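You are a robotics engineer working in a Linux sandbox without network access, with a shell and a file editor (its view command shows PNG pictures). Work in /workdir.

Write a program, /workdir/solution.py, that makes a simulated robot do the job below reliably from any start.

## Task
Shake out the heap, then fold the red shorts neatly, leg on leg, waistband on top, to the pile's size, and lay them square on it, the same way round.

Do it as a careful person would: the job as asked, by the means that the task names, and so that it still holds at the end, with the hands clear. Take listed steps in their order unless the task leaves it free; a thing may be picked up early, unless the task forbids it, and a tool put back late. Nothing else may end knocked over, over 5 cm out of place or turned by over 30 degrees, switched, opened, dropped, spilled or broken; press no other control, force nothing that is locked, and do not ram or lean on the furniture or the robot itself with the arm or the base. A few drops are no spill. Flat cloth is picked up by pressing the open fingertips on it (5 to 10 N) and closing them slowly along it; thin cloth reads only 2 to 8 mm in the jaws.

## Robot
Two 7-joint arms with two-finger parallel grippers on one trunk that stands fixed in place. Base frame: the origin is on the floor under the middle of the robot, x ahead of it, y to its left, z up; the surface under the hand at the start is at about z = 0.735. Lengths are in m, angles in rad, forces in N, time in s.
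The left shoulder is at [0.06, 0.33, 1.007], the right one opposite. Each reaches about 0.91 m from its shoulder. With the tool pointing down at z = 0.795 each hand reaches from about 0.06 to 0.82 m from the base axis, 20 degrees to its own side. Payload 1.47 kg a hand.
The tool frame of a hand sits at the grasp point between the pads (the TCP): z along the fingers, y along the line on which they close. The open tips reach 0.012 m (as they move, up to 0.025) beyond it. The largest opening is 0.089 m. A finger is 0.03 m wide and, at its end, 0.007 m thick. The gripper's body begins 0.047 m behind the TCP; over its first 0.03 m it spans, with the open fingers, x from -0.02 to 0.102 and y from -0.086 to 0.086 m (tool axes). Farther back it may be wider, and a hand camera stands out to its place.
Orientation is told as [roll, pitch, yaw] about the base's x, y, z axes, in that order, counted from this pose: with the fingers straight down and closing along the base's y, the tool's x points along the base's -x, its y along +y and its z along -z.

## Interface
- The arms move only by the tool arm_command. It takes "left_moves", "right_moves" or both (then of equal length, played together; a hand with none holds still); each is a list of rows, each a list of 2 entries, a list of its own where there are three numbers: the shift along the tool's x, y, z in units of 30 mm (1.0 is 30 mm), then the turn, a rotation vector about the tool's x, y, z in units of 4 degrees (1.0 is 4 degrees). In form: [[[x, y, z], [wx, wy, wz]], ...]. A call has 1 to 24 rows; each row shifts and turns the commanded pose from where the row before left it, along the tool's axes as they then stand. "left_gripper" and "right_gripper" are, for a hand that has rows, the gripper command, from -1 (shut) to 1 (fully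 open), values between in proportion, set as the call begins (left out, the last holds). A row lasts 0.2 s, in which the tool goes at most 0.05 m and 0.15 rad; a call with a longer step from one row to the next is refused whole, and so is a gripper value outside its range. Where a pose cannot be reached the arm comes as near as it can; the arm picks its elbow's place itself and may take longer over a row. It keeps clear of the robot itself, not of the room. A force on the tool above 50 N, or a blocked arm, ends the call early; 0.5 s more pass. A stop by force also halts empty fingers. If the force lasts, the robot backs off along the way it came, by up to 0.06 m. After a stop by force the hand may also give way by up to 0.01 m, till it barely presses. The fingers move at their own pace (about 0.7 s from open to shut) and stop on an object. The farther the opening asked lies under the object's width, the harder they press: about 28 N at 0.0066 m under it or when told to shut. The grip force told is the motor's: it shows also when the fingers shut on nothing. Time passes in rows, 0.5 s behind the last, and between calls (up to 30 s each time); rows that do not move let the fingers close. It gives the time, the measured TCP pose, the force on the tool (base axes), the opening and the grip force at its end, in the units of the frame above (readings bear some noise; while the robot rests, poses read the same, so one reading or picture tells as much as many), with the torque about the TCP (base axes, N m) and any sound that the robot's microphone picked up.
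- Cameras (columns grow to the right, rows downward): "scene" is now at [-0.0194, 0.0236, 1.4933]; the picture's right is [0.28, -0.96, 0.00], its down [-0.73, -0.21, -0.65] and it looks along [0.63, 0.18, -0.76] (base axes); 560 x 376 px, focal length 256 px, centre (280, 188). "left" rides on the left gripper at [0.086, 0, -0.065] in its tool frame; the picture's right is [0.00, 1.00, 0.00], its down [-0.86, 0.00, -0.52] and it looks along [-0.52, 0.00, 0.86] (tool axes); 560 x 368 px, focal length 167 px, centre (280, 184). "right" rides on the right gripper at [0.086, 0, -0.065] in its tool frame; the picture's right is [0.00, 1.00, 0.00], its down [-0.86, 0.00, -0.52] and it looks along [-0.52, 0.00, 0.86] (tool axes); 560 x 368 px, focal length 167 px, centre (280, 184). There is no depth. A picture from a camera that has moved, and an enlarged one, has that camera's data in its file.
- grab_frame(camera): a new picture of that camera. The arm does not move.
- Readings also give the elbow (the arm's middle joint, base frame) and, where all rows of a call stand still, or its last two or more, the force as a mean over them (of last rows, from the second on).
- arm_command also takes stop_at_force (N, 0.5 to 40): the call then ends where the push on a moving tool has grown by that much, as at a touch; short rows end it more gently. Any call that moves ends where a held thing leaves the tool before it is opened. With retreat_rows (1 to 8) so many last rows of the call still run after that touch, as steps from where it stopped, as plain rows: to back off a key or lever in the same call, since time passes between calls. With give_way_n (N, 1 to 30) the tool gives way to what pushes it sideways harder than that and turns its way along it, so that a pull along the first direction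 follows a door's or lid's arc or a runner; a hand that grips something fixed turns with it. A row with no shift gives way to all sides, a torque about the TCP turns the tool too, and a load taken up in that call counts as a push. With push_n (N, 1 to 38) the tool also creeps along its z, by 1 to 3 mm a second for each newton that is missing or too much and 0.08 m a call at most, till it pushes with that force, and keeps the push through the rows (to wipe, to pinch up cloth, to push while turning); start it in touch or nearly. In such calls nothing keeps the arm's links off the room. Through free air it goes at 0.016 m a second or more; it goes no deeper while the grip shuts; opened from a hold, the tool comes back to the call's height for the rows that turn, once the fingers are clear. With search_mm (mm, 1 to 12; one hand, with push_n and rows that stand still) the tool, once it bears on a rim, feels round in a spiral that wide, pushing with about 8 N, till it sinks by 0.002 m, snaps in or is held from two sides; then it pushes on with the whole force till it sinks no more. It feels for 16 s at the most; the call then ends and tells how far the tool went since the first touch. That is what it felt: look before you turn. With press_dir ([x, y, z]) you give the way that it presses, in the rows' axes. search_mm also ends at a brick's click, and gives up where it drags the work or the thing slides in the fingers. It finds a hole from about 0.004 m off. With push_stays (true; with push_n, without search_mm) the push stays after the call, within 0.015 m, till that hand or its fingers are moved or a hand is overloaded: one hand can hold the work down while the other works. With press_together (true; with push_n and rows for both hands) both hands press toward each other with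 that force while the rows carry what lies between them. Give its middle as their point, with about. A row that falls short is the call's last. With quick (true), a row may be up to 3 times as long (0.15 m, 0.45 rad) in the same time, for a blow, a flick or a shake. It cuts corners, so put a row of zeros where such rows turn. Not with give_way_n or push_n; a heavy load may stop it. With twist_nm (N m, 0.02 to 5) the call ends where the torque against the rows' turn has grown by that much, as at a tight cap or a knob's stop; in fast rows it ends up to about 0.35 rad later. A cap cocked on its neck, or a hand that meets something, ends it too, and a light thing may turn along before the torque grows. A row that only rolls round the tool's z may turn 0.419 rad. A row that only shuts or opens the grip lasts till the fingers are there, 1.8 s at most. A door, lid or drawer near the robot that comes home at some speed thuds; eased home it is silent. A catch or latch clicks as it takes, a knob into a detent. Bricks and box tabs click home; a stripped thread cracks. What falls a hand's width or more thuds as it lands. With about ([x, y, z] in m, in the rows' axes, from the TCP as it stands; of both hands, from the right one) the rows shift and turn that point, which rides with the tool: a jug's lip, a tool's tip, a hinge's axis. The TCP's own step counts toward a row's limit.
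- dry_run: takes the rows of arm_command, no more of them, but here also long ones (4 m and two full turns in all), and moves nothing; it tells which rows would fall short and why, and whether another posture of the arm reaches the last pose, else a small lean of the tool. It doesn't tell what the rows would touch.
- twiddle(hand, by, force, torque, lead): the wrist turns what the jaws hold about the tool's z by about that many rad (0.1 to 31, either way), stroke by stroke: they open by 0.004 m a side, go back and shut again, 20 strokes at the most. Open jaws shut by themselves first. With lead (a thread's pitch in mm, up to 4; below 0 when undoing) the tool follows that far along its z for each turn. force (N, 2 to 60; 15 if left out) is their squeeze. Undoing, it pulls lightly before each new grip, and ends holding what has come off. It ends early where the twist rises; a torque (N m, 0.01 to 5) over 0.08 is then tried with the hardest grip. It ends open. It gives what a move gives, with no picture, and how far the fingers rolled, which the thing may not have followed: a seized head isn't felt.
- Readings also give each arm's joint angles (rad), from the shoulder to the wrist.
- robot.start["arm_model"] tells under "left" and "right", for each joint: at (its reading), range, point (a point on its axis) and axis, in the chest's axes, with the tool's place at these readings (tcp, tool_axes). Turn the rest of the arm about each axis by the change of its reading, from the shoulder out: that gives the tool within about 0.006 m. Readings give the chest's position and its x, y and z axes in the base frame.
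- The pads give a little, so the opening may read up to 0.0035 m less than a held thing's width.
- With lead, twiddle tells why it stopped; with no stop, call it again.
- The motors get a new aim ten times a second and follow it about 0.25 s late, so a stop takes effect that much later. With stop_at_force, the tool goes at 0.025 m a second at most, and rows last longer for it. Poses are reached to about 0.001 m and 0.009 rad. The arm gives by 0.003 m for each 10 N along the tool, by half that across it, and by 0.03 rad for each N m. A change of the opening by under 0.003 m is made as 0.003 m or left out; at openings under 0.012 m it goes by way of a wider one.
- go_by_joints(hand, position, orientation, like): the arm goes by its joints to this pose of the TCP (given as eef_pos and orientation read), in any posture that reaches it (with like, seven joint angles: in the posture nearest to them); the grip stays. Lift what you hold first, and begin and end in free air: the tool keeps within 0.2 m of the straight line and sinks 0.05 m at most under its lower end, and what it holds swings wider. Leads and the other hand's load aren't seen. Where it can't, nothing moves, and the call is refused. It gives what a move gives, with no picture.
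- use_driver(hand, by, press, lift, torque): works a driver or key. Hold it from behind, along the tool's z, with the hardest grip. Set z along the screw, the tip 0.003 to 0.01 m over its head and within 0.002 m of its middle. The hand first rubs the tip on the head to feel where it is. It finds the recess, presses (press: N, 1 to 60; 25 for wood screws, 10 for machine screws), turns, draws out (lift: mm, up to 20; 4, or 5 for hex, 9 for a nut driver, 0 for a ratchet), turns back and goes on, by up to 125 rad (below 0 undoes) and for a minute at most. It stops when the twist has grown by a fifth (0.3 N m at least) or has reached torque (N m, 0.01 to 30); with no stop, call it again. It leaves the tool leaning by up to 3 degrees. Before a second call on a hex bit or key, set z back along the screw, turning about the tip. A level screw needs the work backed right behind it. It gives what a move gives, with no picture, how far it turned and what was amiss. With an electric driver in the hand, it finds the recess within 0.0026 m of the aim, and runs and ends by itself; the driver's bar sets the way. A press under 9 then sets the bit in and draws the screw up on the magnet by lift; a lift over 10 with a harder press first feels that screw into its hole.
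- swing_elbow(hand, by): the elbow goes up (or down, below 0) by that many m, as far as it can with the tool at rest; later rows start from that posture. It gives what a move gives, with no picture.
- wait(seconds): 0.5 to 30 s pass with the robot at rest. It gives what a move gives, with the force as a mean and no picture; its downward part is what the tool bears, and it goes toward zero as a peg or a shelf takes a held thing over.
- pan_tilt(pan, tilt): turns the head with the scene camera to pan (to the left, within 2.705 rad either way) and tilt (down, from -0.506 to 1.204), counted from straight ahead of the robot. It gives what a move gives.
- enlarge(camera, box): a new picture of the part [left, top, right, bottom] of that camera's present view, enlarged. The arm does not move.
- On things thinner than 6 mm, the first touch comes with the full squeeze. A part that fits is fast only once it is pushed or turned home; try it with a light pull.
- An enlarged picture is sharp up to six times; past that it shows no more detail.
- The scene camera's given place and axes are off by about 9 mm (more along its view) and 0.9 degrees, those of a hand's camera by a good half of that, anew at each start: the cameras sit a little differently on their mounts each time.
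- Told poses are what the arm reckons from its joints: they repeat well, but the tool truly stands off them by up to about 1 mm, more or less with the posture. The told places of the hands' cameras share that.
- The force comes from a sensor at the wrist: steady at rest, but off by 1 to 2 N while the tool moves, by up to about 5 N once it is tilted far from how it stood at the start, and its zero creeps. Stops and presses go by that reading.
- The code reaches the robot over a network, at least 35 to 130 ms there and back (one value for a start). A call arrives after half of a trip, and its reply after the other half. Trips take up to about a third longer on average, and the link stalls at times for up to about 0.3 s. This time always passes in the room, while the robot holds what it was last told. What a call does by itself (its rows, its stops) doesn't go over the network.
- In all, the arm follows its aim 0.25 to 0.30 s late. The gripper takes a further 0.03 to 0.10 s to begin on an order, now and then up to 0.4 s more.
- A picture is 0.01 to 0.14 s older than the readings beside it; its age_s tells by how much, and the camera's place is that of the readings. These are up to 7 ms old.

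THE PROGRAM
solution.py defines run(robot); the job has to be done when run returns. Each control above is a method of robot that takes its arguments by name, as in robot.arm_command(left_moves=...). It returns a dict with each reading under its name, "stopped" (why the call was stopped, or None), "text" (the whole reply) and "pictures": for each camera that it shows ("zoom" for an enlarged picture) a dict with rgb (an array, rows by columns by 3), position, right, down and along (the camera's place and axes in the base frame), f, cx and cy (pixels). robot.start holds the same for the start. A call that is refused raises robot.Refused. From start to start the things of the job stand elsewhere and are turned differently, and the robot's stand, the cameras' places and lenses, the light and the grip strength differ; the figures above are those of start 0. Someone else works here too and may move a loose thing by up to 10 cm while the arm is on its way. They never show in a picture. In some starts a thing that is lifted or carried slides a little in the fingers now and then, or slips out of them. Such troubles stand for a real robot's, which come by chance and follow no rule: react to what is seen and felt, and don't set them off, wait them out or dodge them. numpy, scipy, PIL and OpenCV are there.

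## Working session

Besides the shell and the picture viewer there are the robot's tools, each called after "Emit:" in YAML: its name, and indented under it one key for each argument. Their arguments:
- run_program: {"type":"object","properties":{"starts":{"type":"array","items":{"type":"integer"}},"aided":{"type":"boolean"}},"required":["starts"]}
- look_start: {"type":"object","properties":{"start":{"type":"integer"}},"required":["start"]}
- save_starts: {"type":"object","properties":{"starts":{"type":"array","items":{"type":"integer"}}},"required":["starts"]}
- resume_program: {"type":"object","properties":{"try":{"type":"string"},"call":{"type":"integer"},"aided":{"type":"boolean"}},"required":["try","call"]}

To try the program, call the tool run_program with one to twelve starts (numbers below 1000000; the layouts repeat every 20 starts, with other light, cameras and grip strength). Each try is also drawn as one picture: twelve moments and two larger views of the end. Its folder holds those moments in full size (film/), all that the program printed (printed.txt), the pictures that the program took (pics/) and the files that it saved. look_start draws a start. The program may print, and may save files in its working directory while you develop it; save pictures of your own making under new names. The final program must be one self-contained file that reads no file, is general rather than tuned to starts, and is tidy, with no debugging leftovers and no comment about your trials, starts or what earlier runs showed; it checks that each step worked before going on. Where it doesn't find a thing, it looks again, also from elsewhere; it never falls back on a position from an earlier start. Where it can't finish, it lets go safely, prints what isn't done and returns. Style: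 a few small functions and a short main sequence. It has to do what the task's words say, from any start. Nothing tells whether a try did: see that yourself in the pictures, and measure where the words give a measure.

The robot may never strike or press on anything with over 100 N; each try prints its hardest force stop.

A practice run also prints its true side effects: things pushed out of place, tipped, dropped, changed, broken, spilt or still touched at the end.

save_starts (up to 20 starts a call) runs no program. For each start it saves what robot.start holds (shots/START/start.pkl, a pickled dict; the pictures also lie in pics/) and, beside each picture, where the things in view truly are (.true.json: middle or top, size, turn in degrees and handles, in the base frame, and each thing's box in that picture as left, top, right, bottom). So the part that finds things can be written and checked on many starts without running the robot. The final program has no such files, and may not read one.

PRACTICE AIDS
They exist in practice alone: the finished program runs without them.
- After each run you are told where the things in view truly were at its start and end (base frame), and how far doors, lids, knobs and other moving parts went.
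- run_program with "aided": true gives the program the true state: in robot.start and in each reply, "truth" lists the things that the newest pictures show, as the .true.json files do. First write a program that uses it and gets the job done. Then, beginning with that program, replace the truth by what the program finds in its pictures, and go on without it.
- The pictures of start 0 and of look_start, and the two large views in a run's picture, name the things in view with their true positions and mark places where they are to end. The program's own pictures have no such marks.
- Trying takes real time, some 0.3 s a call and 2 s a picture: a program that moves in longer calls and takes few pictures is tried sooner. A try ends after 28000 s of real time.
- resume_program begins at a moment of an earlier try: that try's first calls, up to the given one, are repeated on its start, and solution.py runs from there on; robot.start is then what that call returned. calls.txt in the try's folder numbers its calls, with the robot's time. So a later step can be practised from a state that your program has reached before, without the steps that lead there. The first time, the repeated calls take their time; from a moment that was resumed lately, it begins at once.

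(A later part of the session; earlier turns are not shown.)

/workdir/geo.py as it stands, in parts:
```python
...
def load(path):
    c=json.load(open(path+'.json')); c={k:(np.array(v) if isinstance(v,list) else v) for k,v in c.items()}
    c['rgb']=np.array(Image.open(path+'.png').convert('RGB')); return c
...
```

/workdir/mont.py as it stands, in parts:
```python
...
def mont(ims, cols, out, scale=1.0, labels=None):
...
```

View /workdir/view/a.png

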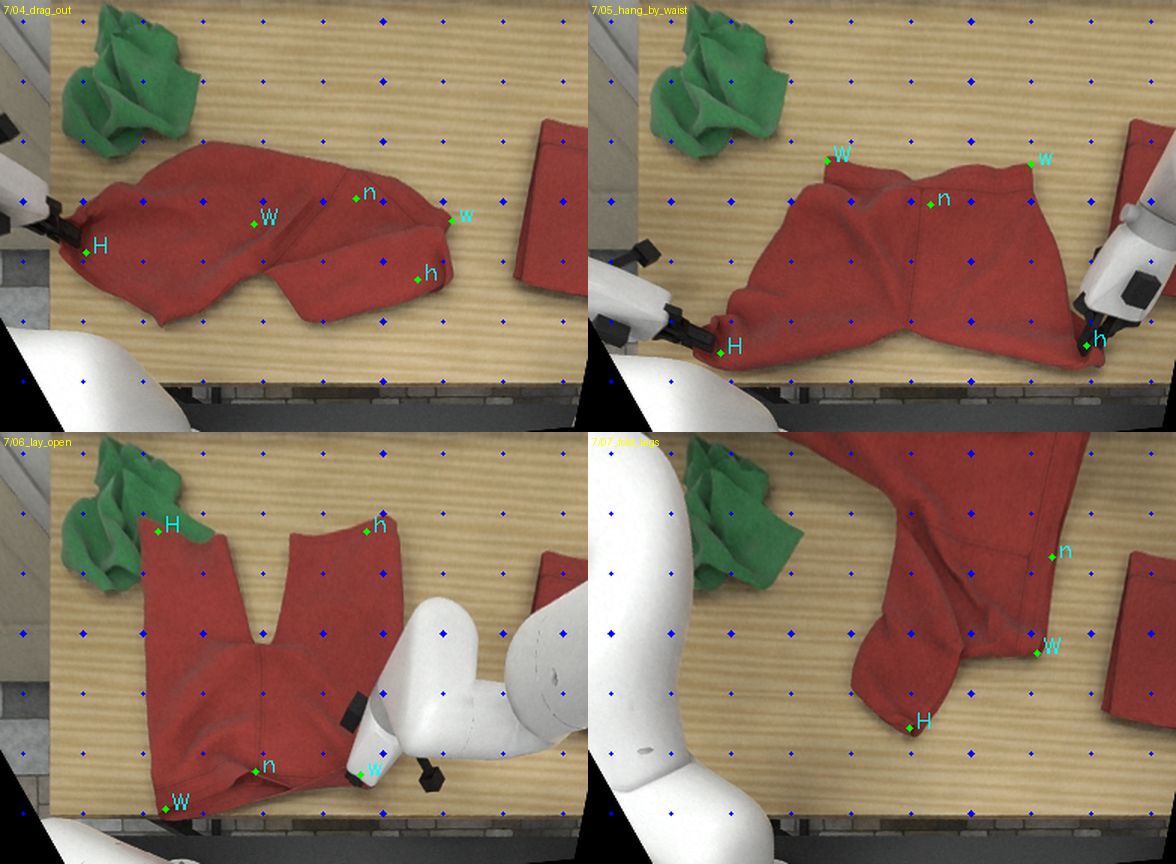

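```bash
cd /workdir; cat > t_a.py <<'E'
import pickle,geo,numpy as np,cv2
from mont import mont
ims=[]
for r in ['006_start7','006_start1']:
    d=pickle.load(open(f'runs/{r}/look01_pile.pkl','rb')); c=d['scene']['pile_corner']
    o=geo.top(d['cam'],c[0]-0.1,c[0]+0.36,c[1]-0.42,c[1]+0.1,0.0008,z=0.767,grid=0.05)
    ims.append(np.clip((o.astype(float)-20)*1.6,0,255).astype(np.uint8))
    print([t for t in d['truth'] if 'folded' in t['name'] or 'football' in t['name']])
d=pickle.load(open('runs/006_start7/look06_lay_open.pkl','rb'))
o=geo.top(d['cam'],0.17,0.72,-0.1,0.5,0.0009,z=0.742,grid=0.05); ims.append(np.clip((o.astype(float)-20)*1.6,0,255).astype(np.uint8))
d=pickle.load(open('runs/006_start7/look05_hang_by_waist.pkl','rb'))
o=geo.top(d['cam'],0.17,0.72,-0.25,0.45,0.00105,z=0.742,grid=0.05); ims.append(np.clip((o.astype(float)-20)*1.6,0,255).astype(np.uint8))
mont(ims,2,'view/a.png',1.0,['a','b','c','d'])
E
python3 t_a.py; cat mont.py
```

```text
[{'name': 'red football shorts', 'centre': [0.431, 0.019, 0.768], 'corners': [[0.312, -0.006, 0.736], [0.43, -0.117, 0.744], [0.551, -0.043, 0.745], [0.468, 0.141, 0.736]], 'top_z': 0.855, 'own_corners': [[0.38, 0.029, 0.736], [0.385, -0.089, 0.736], [0.494, -0.103, 0.739], [0.521, 0.046, 0.738]], 'lies_open': 0.18, 'neck': [0.45, -0.058, 0.736]}, {'name': 'folded red shorts', 'centre': [0.463, -0.397, 0.759], 'size': [0.317, 0.278, 0.016], 'yaw': -99.0, 'tilt': 0, 'foot_top_z': [0.751, 0.767]}, {'name': 'folded red shorts', 'centre': [0.458, -0.388, 0.743], 'size': [0.317, 0.278, 0.016], 'yaw': -101.0, 'tilt': 0, 'foot_top_z': [0.732, 0.753]}]
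[{'name': 'red football shorts', 'centre': [0.529, 0.051, 0.768], 'corners': [[0.409, 0.113, 0.745], [0.492, -0.071, 0.736], [0.648, 0.077, 0.736], [0.53, 0.187, 0.744]], 'top_z': 0.855, 'own_corners': [[0.58, 0.042, 0.736], [0.575, 0.159, 0.736], [0.466, 0.173, 0.739], [0.439, 0.024, 0.738]], 'lies_open': 0.18, 'neck': [0.51, 0.128, 0.736]}]
import sys, numpy as np
from PIL import Image, ImageDraw
def mont(ims, cols, out, scale=1.0, labels=None):
    ims=[Image.fromarray(i) if isinstance(i,np.ndarray) else (Image.open(i).convert('RGB') if isinstance(i,str) else i) for i in ims]
    w=int(max(i.width for i in ims)*scale); h=int(max(i.height for i in ims)*scale)
    rows=(len(ims)+cols-1)//cols
    M=Image.new('RGB',(w*cols,h*rows))
    for k,i in enumerate(ims):
        j=i.resize((int(i.width*scale),int(i.height*scale)),Image.LANCZOS)
        if labels: ImageDraw.Draw(j).text((4,4),str(labels[k]),fill=(255,255,0))
        M.paste(j,((k%cols)*w,(k//cols)*h))
    M.save(out)
if __name__=='__main__':
    out=sys.argv[1]; cols=int(sys.argv[2]); sc=float(sys.argv[3]); f=sys.argv[4:]
    mont(f,cols,out,sc,[x.split('/')[-1] for x in f])
```

View /workdir/view/a.png

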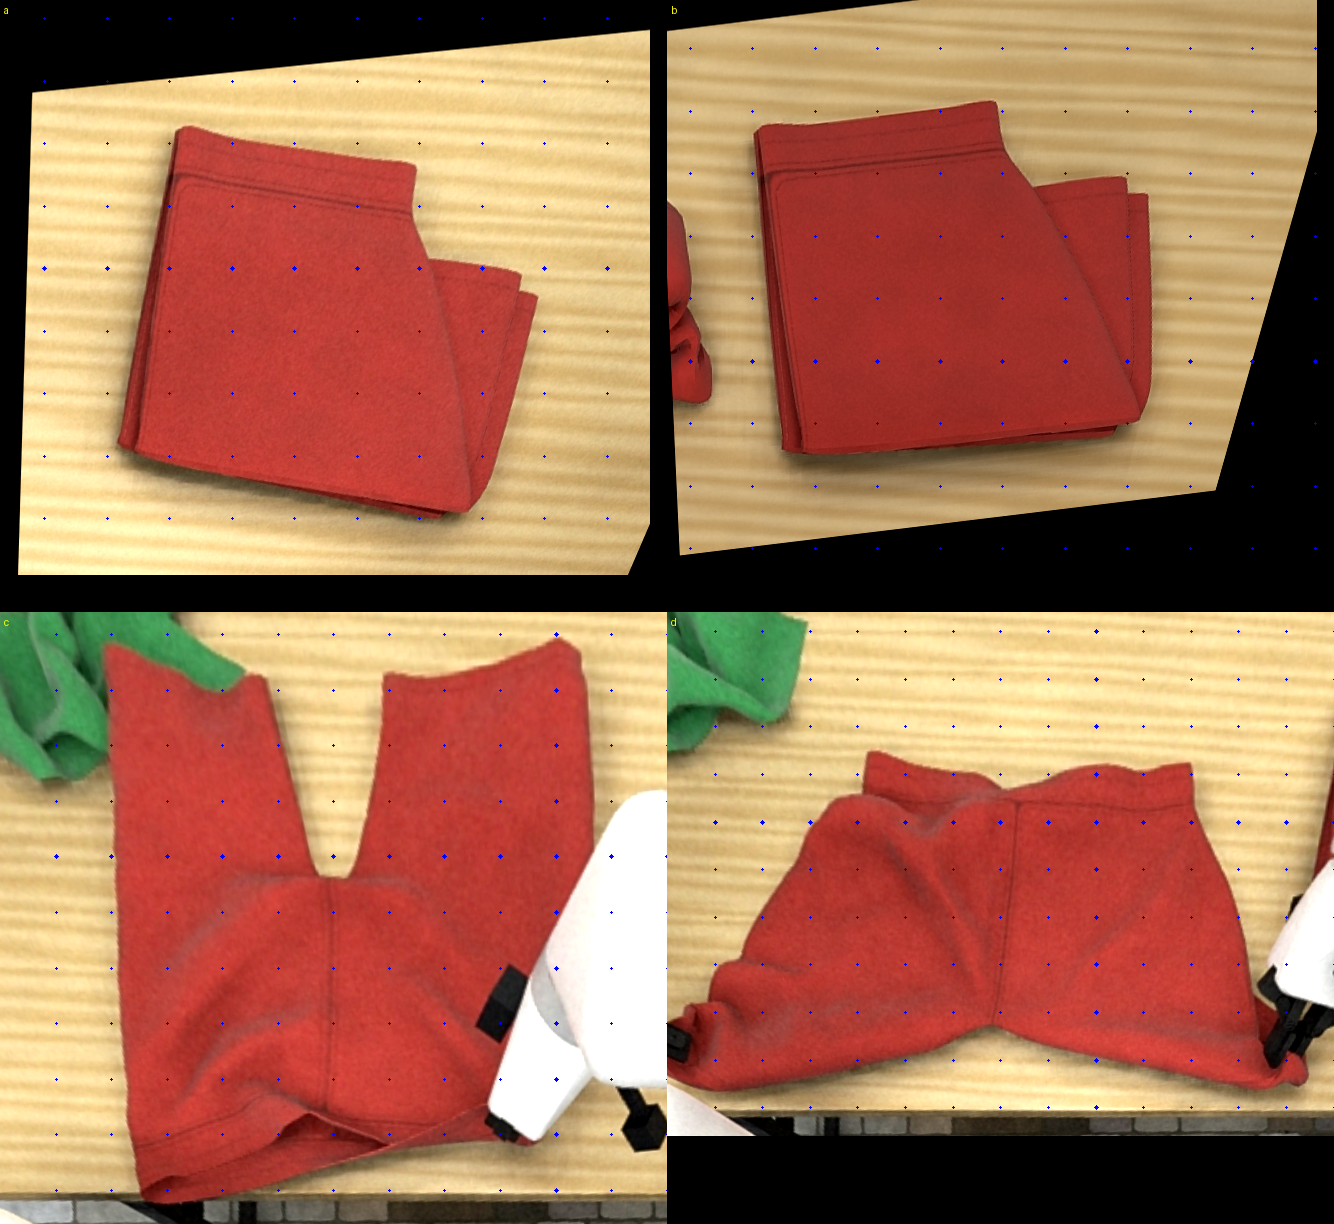

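```bash
cd /workdir; cat mock.py; nproc; python3 - <<'E'
import pickle
L=pickle.load(open('layouts.pkl','rb')); print(type(L)); print(L[0] if not isinstance(L,dict) else list(L.items())[0])
E
grep -n "^#" runs/006_start7/log.txt | cut -c1-110 | sed -n 1,62p
```

```text
"""kinematic stand-in: checks reach, joint limits, link clearance and the program's logic"""
import os, pickle, sys, inspect, numpy as np, cv2
from scipy.spatial.transform import Rotation as R_
import core as C
S0=pickle.load(open('shots/0/start.pkl','rb')); LAY=pickle.load(open('layouts.pkl','rb'))
CH=np.array([0,0,1.007])
def rod(a,t):
    K=np.array([[0,-a[2],a[1]],[a[2],0,-a[0]],[-a[1],a[0],0]]); return np.eye(3)+np.sin(t)*K+(1-np.cos(t))*K@K
class Arm:
    def __init__(s,h):
        m=S0['arm_model'][h]; s.h=h; s.q0=np.array(m['at']); s.P=np.array(m['point'])+CH; s.A=np.array(m['axis']); s.A/=np.linalg.norm(s.A,axis=1)[:,None]
        s.lim=np.array(m['range']); s.t=np.array(m['tcp'])+CH; s.R=R_.from_matrix(np.array(m['tool_axes']).T).as_matrix(); s.q=s.q0.copy()
    def fk(s,q):
        R=np.eye(3); t=np.zeros(3); P=[];A=[]
        for i in range(7):
            P.append(R@s.P[i]+t); A.append(R@s.A[i]); Q=rod(s.A[i],q[i]-s.q0[i]); t=t+R@(s.P[i]-Q@s.P[i]); R=R@Q
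        return R@s.t+t,R@s.R,np.array(P),np.array(A)
    def ik(s,p,R):
        q=s.q.copy()
        for it in range(40):
            x,Q,P,A=s.fk(q); e=np.r_[p-x,0.3*R_.from_matrix(R@Q.T).as_rotvec()]
            if np.linalg.norm(e)<3e-4 and it>3: break
            J=np.vstack([np.cross(A,x-P).T,0.3*A.T]); Ji=J.T@np.linalg.inv(J@J.T+1e-4*np.eye(6))
            d=Ji@e
            if it<3: d+=(np.eye(7)-Ji@J)@(-0.3*q*np.array([0,0,1,0,0.2,0,0]))
            q=np.clip(q+np.clip(d,-0.2,0.2),s.lim[:,0]+0.03,s.lim[:,1]-0.03)
        s.q=q; return np.linalg.norm(e)
    def caps(s):
        x,Q,P,A=s.fk(s.q)
        return [(P[0],P[3],0.06),(P[3],P[4],0.05),(P[4],x-0.247*Q[:,2],0.05),(x-0.247*Q[:,2],x-0.08*Q[:,2],0.045),(x-0.06*Q[:,2]+0.04*Q[:,1],x-0.06*Q[:,2]-0.04*Q[:,1],0.03),(x-0.07*Q[:,2],x-0.07*Q[:,2]+0.08*Q[:,0],0.025)]
U=np.linspace(0,1,12)[:,None]
def cd(a,b): return np.linalg.norm((a[0]+U*(a[1]-a[0]))[:,None]-(b[0]+U*(b[1]-b[0]))[None],axis=-1).min()-a[2]-b[2]
class Robot:
    class Refused(Exception): pass
    def __init__(s,st,verbose):
        s.a={h:Arm(h) for h in C.HANDS}; s.op={h:0.089 for h in C.HANDS}; s.t=0; s.v=verbose; s.st=st; s.taut=0.66; s.start=s.read(None); s.L=LAY[st]
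    def read(s,stop,push=0):
        d=dict(t=s.t,stopped=stop)
        for h,a in s.a.items():
            x,Q,_,_=a.fk(a.q); d[h+'_eef_pos']=x.tolist(); d[h+'_orientation']=R_.from_matrix(Q@np.diag([-1.,1,-1])).as_euler('xyz').tolist()
            d[h+'_opening']=s.op[h]; d[h+'_wrist_force']=[0,0,push]; d[h+'_joint angles']=a.q.tolist()
        return d
    def arm_command(s,**k):
        tag='/'.join(x.function for x in inspect.stack(0)[2:6][::-1] if x.function not in('run','move','<module>','main'))
        hs=[h for h in C.HANDS if h+'_moves' in k]; n=len(k[hs[0]+'_moves']); assert 1<=n<=24 and all(len(k[h+'_moves'])==n for h in hs)
        cur={h:s.a[h].fk(s.a[h].q)[:2] for h in hs}; f=3 if k.get('quick') else 1; stop=None; worst=dict(err=0,arm=9,body=9,low=9,wall=9,dq=0)
        for i in range(n):
            for h in hs:
                v,w=map(np.array,k[h+'_moves'][i]); v=v*0.03; w=np.radians(4*w)
                assert np.linalg.norm(v)<=0.05*f and np.linalg.norm(w)<=0.15*f,(v,w)
                p,Q=cur[h]; cur[h]=(p+Q@v,Q@R_.from_rotvec(w).as_matrix()); q=s.a[h].q.copy()
                worst['err']=max(worst['err'],s.a[h].ik(*cur[h])); worst['dq']=max(worst['dq'],abs(q-s.a[h].q).max())
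            cl,cr=s.a['left'].caps(),s.a['right'].caps()
            worst['arm']=min(worst['arm'],min(cd(a,b) for a in cl for b in cr))
            body=[(np.array([0.06,y,0.7]),np.array([0.06,y,1.0]),0.065) for y in(0.33,-0.33)]+[(np.array([-0.05,0,1.0]),np.array([-0.05,0,1.5]),0.06)]
            worst['body']=min(worst['body'],min(cd(a,b) for a in cl[2:]+cr[2:] for b in body))
            worst['low']=min(worst['low'],min(min(a[0][2],a[1][2])-a[2]-0.735 for a in cl[1:]+cr[1:]))
            worst['wall']=min(worst['wall'],s.L['x0']+0.65-max(max(cur[h][0][0]+0.025 for h in hs),max(max(a[0][0],a[1][0])+a[2] for a in cl+cr)))
            s.t+=0.2
            if 'stop_at_force' in k and np.linalg.norm(cur['left'][0]-cur['right'][0])>s.taut-0.04: stop='asked'; break
        s.t+=0.6
        for h in hs:
            if h+'_gripper' in k: assert -1<=k[h+'_gripper']<=1; s.op[h]=max(0.004,(k[h+'_gripper']+1)/2*0.089)
        bad=worst['err']>0.005 or worst['arm']<0.03 or worst['body']<0.02 or worst['low']<0.015 or worst['wall']<0.06 or worst['dq']>0.7
        r=s.read(stop,k.get('push_n',0))
        if bad or s.v:
            A=C.Arms(s); A.now=r
            print(s.st,'BAD' if bad else '   ',f'{s.t:5.1f}',tag,{a:round(float(b),3) for a,b in worst.items()},*[f"{h[0]}{np.round(A.pose(h),2).tolist()} q{np.round(s.a[h].q,1).tolist()}" for h in hs])
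        return r
class Scene:
    def __init__(s,robot,arms):
        L=robot.L; s.r=robot; s.arms=arms; s.near=L['x0']; s.left=L['y1']; u=C.heading(L['A']); v=C.heading(L['A']+np.pi/2)
        s.pile_angle=L['A']; s.pile_corner=L['C']-0.133*u+0.161*v; s.pile_left=max(s.pile_corner[1],(s.pile_corner+0.257*u)[1]); s.n={}
        s.pile=C.filled([s.pile_corner,s.pile_corner+0.257*u,s.pile_corner+0.257*u-0.3*v,s.pile_corner-0.3*v]); s.table=C.filled([[s.near,s.left],[s.near+0.65,s.left],[s.near+.65,s.left-1.3],[s.near,s.left-1.3]])
        for left, right in (([0.45, 0.42, 0.91], [0.42, -0.02, 0.93]), ([0.62, 0.2, 0.93], [0.6, -0.2, 0.91]),([0.42, 0.1, 0.93], [0.42, -0.42, 0.91])):
            arms.move({"left": [*left, -1.1, 0.4, -0.8], "right": [*right, 1.1, 0.4, 0.8]}, grip=-1)
        arms.park()
    def measure_pile(s): pass
    def shorts(s,*a,**k):
        f=inspect.stack(0)[1].function; s.n[f]=n=s.n.get(f,0)+1; l=s.arms.place('left')[:2]; r=s.arms.place('right')[:2]; A=np.array
        if f=='grasp_heap': P=[A([s.near+0.24,s.pile_left+0.2])+0.11*C.heading(a) for a in np.arange(0,6.2,0.3)]
        if f=='drag_out': L=0.45 if n==1 else 0.62; P=[l,l+[0.08,-L+0.08],l+[0,-L],l+[-0.08,-L+0.08]]; s.r.taut=0.66
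        if f=='hang_by_waist':
            P=[l,r+[0.33,0.22],r] if n==1 else [l,l+[0.33,-0.21],(l+r)/2+[0.26,0],r+[0.33,0.21],r]; s.r.taut=0.68 if n==1 else 0.37
        if f=='lay_open': w=r-[0.0,0.015]; P=[w,w+[0.455,-0.11],w+[0.455,0.49],w+[0,0.38]]; s.r.taut=0.47
        if f=='fold_legs': h=l+[-0.44,0.02]; P=[h,h+[0.3,0],h+[0.3,-0.465],h+[0.11,-0.465]]; s.P=P
        if f=='folded_piece': P=s.P
        return C.filled(P)&s.table
C.Scene=Scene
if __name__=='__main__':
    sts=[int(a) for a in sys.argv[1:]] or range(20)
    for st in sts:
        r=Robot(st,len(sts)==1); C.ATTEMPTS=1; C.VARIANT=int(os.environ.get('V',0)); C.run(r); print(st,'done',round(r.t))
2
<class 'list'>
{'x0': np.float32(0.3325), 'y1': np.float32(0.6925), 'C': array([ 0.667, -0.266]), 'A': np.float64(0.19198621771937624)}
1:#1 [_run_module_as_main/_run_code/__init__] t=1.2 w=1 l:[0.452, 0.103, 1.044, -3.14, 0.0, 0.0] F=[-0.1, -0.1
3:#2 [_run_module_as_main/_run_code/__init__] grab_frame
4:#3 [__init__/calibrate/move] t=7.0 w=14 l:[0.451, 0.408, 0.916, -1.187, 0.381, -0.771] F=[-0.4, -0.2, 0.7] o
6:#4 [__init__/calibrate/move] t=7.8 w=17 l:[0.45, 0.42, 0.911, -1.098, 0.402, -0.796] F=[-0.6, -0.2, 0.9] op=
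8:#5 [__init__/calibrate] enlarge
9:#6 [__init__/calibrate] enlarge
10:#7 [__init__/calibrate/move] t=10.9 w=26 l:[0.62, 0.2, 0.93, -1.099, 0.401, -0.797] F=[-0.1, -0.6, 0.6] op=
12:#8 [__init__/calibrate] enlarge
13:#9 [__init__/calibrate] enlarge
14:#10 [__init__/calibrate/move] t=14.0 w=36 l:[0.421, 0.1, 0.93, -1.103, 0.129, -0.683] F=[-0.2, -0.2, 0.6] o
16:#11 [__init__/calibrate] enlarge
17:#12 [__init__/calibrate] enlarge
18:#13 [__init__/park/move] t=19.7 w=47 l:[0.329, 0.599, 1.019, -0.0, 0.002, -0.002] F=[0.2, -0.3, 0.0] op=0.0
20:#14 [_run_code/__init__/survey] grab_frame
21:#15 [__init__/survey/measure_pile] enlarge
24:#16 [grasp_heap/shorts] enlarge
27:#17 [grasp_heap/move] t=24.1 w=72 l:[0.423, 0.011, 0.811, -0.719, -0.002, 0.005] F=[0.0, 0.4, 1.5] op=0.062
29:#18 [grasp_heap/stay] t=29.7 w=204 l:[0.423, 0.012, 0.81, -0.719, -0.004, 0.003] F=[0.1, -0.2, 1.7] op=0.00
31:#19 [hang_by_far_corners/drag_out/move] t=34.1 w=282 l:[0.421, -0.14, 1.4, 0.001, 0.527, -0.694] F=[-0.2, -
33:#20 [hang_by_far_corners/drag_out/shake] t=36.3 w=306 l:[0.42, -0.141, 1.4, 0.001, 0.534, -0.693] F=[-0.9, 
35:#21 [hang_by_far_corners/drag_out/move] t=41.1 w=360 l:[0.419, 0.499, 0.795, -0.001, -0.0, -0.306] F=[-0.2,
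37:#22 [hang_by_far_corners/drag_out/shorts] enlarge
40:#23 [hang_by_far_corners/let_go/stay] t=42.5 w=373 l:[0.419, 0.499, 0.795, -0.0, -0.001, -0.297] F=[-0.1, 0
42:#24 [hang_by_far_corners/pinch/move] t=46.6 w=388 l:[0.416, 0.124, 0.777, -0.154, -0.002, 0.0] F=[0.0, -0.2
44:#25 [hang_by_far_corners/pinch/stay] t=48.2 w=401 l:[0.416, 0.123, 0.762, -0.154, -0.004, 0.001] F=[-0.2, -
46:#26 [hang_by_far_corners/pinch/stay] t=49.8 w=415 l:[0.416, 0.123, 0.76, -0.153, 0.001, 0.007] F=[-1.0, 0.9
48:#27 [hang_by_far_corners/pinch/stay] t=51.0 w=427 l:[0.418, 0.125, 0.764, -0.147, 0.008, 0.004] F=[1.1, 3.5
50:#28 [hang_by_far_corners/pinch/stay] t=52.4 w=444 l:[0.418, 0.124, 0.764, -0.147, -0.0, -0.002] F=[-0.3, 1.
52:#29 [hang_by_far_corners/drag_out/move] t=57.4 w=509 l:[0.418, -0.144, 1.396, -0.002, 0.526, -0.689] F=[-0.
54:#30 [hang_by_far_corners/drag_out/shake] t=59.6 w=537 l:[0.418, -0.144, 1.396, -0.008, 0.524, -0.694] F=[-0
56:#31 [hang_by_far_corners/drag_out/move] t=64.4 w=590 l:[0.417, 0.499, 0.794, 0.006, 0.004, -0.304] F=[0.4, 
58:#32 [hang_by_far_corners/drag_out/shorts] enlarge
61:#33 [hang_by_far_corners/pinch/move] t=68.5 w=633 l:[0.417, 0.498, 0.795, 0.006, 0.002, -0.299] F=[0.2, -0.
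63:#34 [hang_by_far_corners/pinch/stay] t=70.1 w=652 l:[0.417, 0.498, 0.795, 0.006, 0.002, -0.299] F=[0.0, -0.
65:#35 [hang_by_far_corners/pinch/stay] t=71.7 w=671 l:[0.417, 0.498, 0.795, 0.006, 0.002, -0.299] F=[0.1, -1.
67:#36 [hang_by_far_corners/pinch/stay] t=73.1 w=691 l:[0.417, 0.498, 0.795, 0.006, 0.002, -0.3] F=[0.0, -1.1,
69:#37 [hang_by_far_corners/pinch/stay] t=75.0 w=714 l:[0.417, 0.498, 0.795, 0.006, 0.002, -0.3] F=[0.1, -1.3,
71:#38 [hang_by_waist/spread/stretch/move] t=78.5 w=754 l:[0.551, 0.404, 1.245, 0.006, 0.895, -0.496] F=[-0.9,
73:#39 [hang_by_waist/spread/stretch/move] t=80.7 w=774 l:[0.552, 0.43, 1.244, -0.002, 0.893, -0.506] F=[-0.9,
75:#40 [hang_by_waist/spread/move] t=81.5 w=782 l:[0.55, 0.426, 1.246, 0.01, 0.907, -0.494] F=[-0.8, -3.2, -0.
77:#41 [hang_by_waist/spread/shake] t=83.7 w=805 l:[0.55, 0.425, 1.245, 0.01, 0.907, -0.495] F=[-1.2, -3.0, -0
79:#42 [hang_by_waist/spread/move] t=89.2 w=870 l:[0.265, 0.425, 0.812, 0.009, -0.141, -0.667] F=[0.2, -1.7, 0
81:#43 [hang_by_waist/spread/move] t=90.0 w=881 l:[0.251, 0.425, 0.796, 0.01, -0.206, -0.679] F=[0.3, -1.7, 0.
83:#44 [hang_by_waist/shorts] enlarge
86:#45 [hang_by_waist/let_go/stay] t=91.3 w=896 l:[0.251, 0.425, 0.795, 0.004, -0.216, -0.677] F=[0.0, -0.3, 0
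88:#46 [hang_by_waist/pinch/move] t=96.7 w=907 l:[0.529, 0.242, 0.869, 1.842, -0.02, -0.06] F=[0.0, 0.1, 0.1] 
90:#47 [hang_by_waist/pinch/move] t=98.3 w=912 l:[0.554, 0.226, 0.777, 2.004, -0.002, 0.005] F=[0.3, -0.1, 0.2
92:#48 [hang_by_waist/pinch/stay] t=99.9 w=925 l:[0.553, 0.227, 0.762, 2.004, -0.0, 0.005] F=[0.0, 0.0, 0.3] o
94:#49 [hang_by_waist/pinch/stay] t=101.5 w=941 l:[0.554, 0.226, 0.759, 2.002, -0.003, 0.003] F=[-1.4, 0.7, 7.
96:#50 [hang_by_waist/pinch/stay] t=102.7 w=952 l:[0.554, 0.224, 0.763, 2.004, 0.001, -0.002] F=[-1.8, -1.8, 7
98:#51 [hang_by_waist/pinch/stay] t=104.6 w=976 l:[0.555, 0.225, 0.763, 2.004, 0.003, 0.001] F=[-0.6, -1.8, 6.
100:#52 [lay_open/spread/stretch/move] t=107.9 w=1008 l:[0.55, 0.345, 1.266, 2.004, 0.896, -0.5] F=[-0.6, -0.5
102:#53 [lay_open/spread/stretch/move] t=110.0 w=1025 l:[0.55, 0.372, 1.266, 2.002, 0.895, -0.502] F=[-0.8, -2
104:#54 [lay_open/spread/move] t=110.9 w=1032 l:[0.55, 0.366, 1.27, 2.002, 0.902, -0.499] F=[-1.0, -0.5, -0.5]
106:#55 [lay_open/spread/shake] t=113.4 w=1060 l:[0.55, 0.365, 1.27, 2.002, 0.905, -0.498] F=[-0.9, -0.7, -0.2
108:#56 [lay_open/spread/move] t=118.9 w=1141 l:[0.264, 0.363, 0.811, 2.007, -0.326, -0.707] F=[1.3, -0.4, 0.9
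110:#57 [lay_open/spread/move] t=119.9 w=1160 l:[0.25, 0.364, 0.795, 2.005, -0.356, -0.774] F=[0.7, -0.2, 0.6]
112:#58 [lay_open/let_go/stay] t=121.1 w=1175 l:[0.25, 0.364, 0.795, 2.003, -0.357, -0.774] F=[-0.2, -0.2, 0.8
114:#59 [lay_open/park/move] t=126.5 w=1244 l:[0.322, 0.571, 1.005, 0.244, -0.053, -0.098] F=[0.1, -0.1, 0.0] 
116:#60 [lay_open/park/move] t=127.7 w=1258 l:[0.33, 0.6, 1.02, 0.011, 0.003, -0.002] F=[-0.2, -0.2, 0.1] op=0
118:#61 [lay_open/shorts] enlarge
121:#62 [fold_legs/pinch/move] t=132.6 w=1311 l:[0.664, 0.002, 0.776, -0.11, -0.0, 0.0] F=[0.3, -0.2, 0.0] op=
```

```bash
cd /workdir; python3 sl.py 5 0.68 'runs/006_start*/look*hang_by_waist.pkl'
```

```text
(no output)
```

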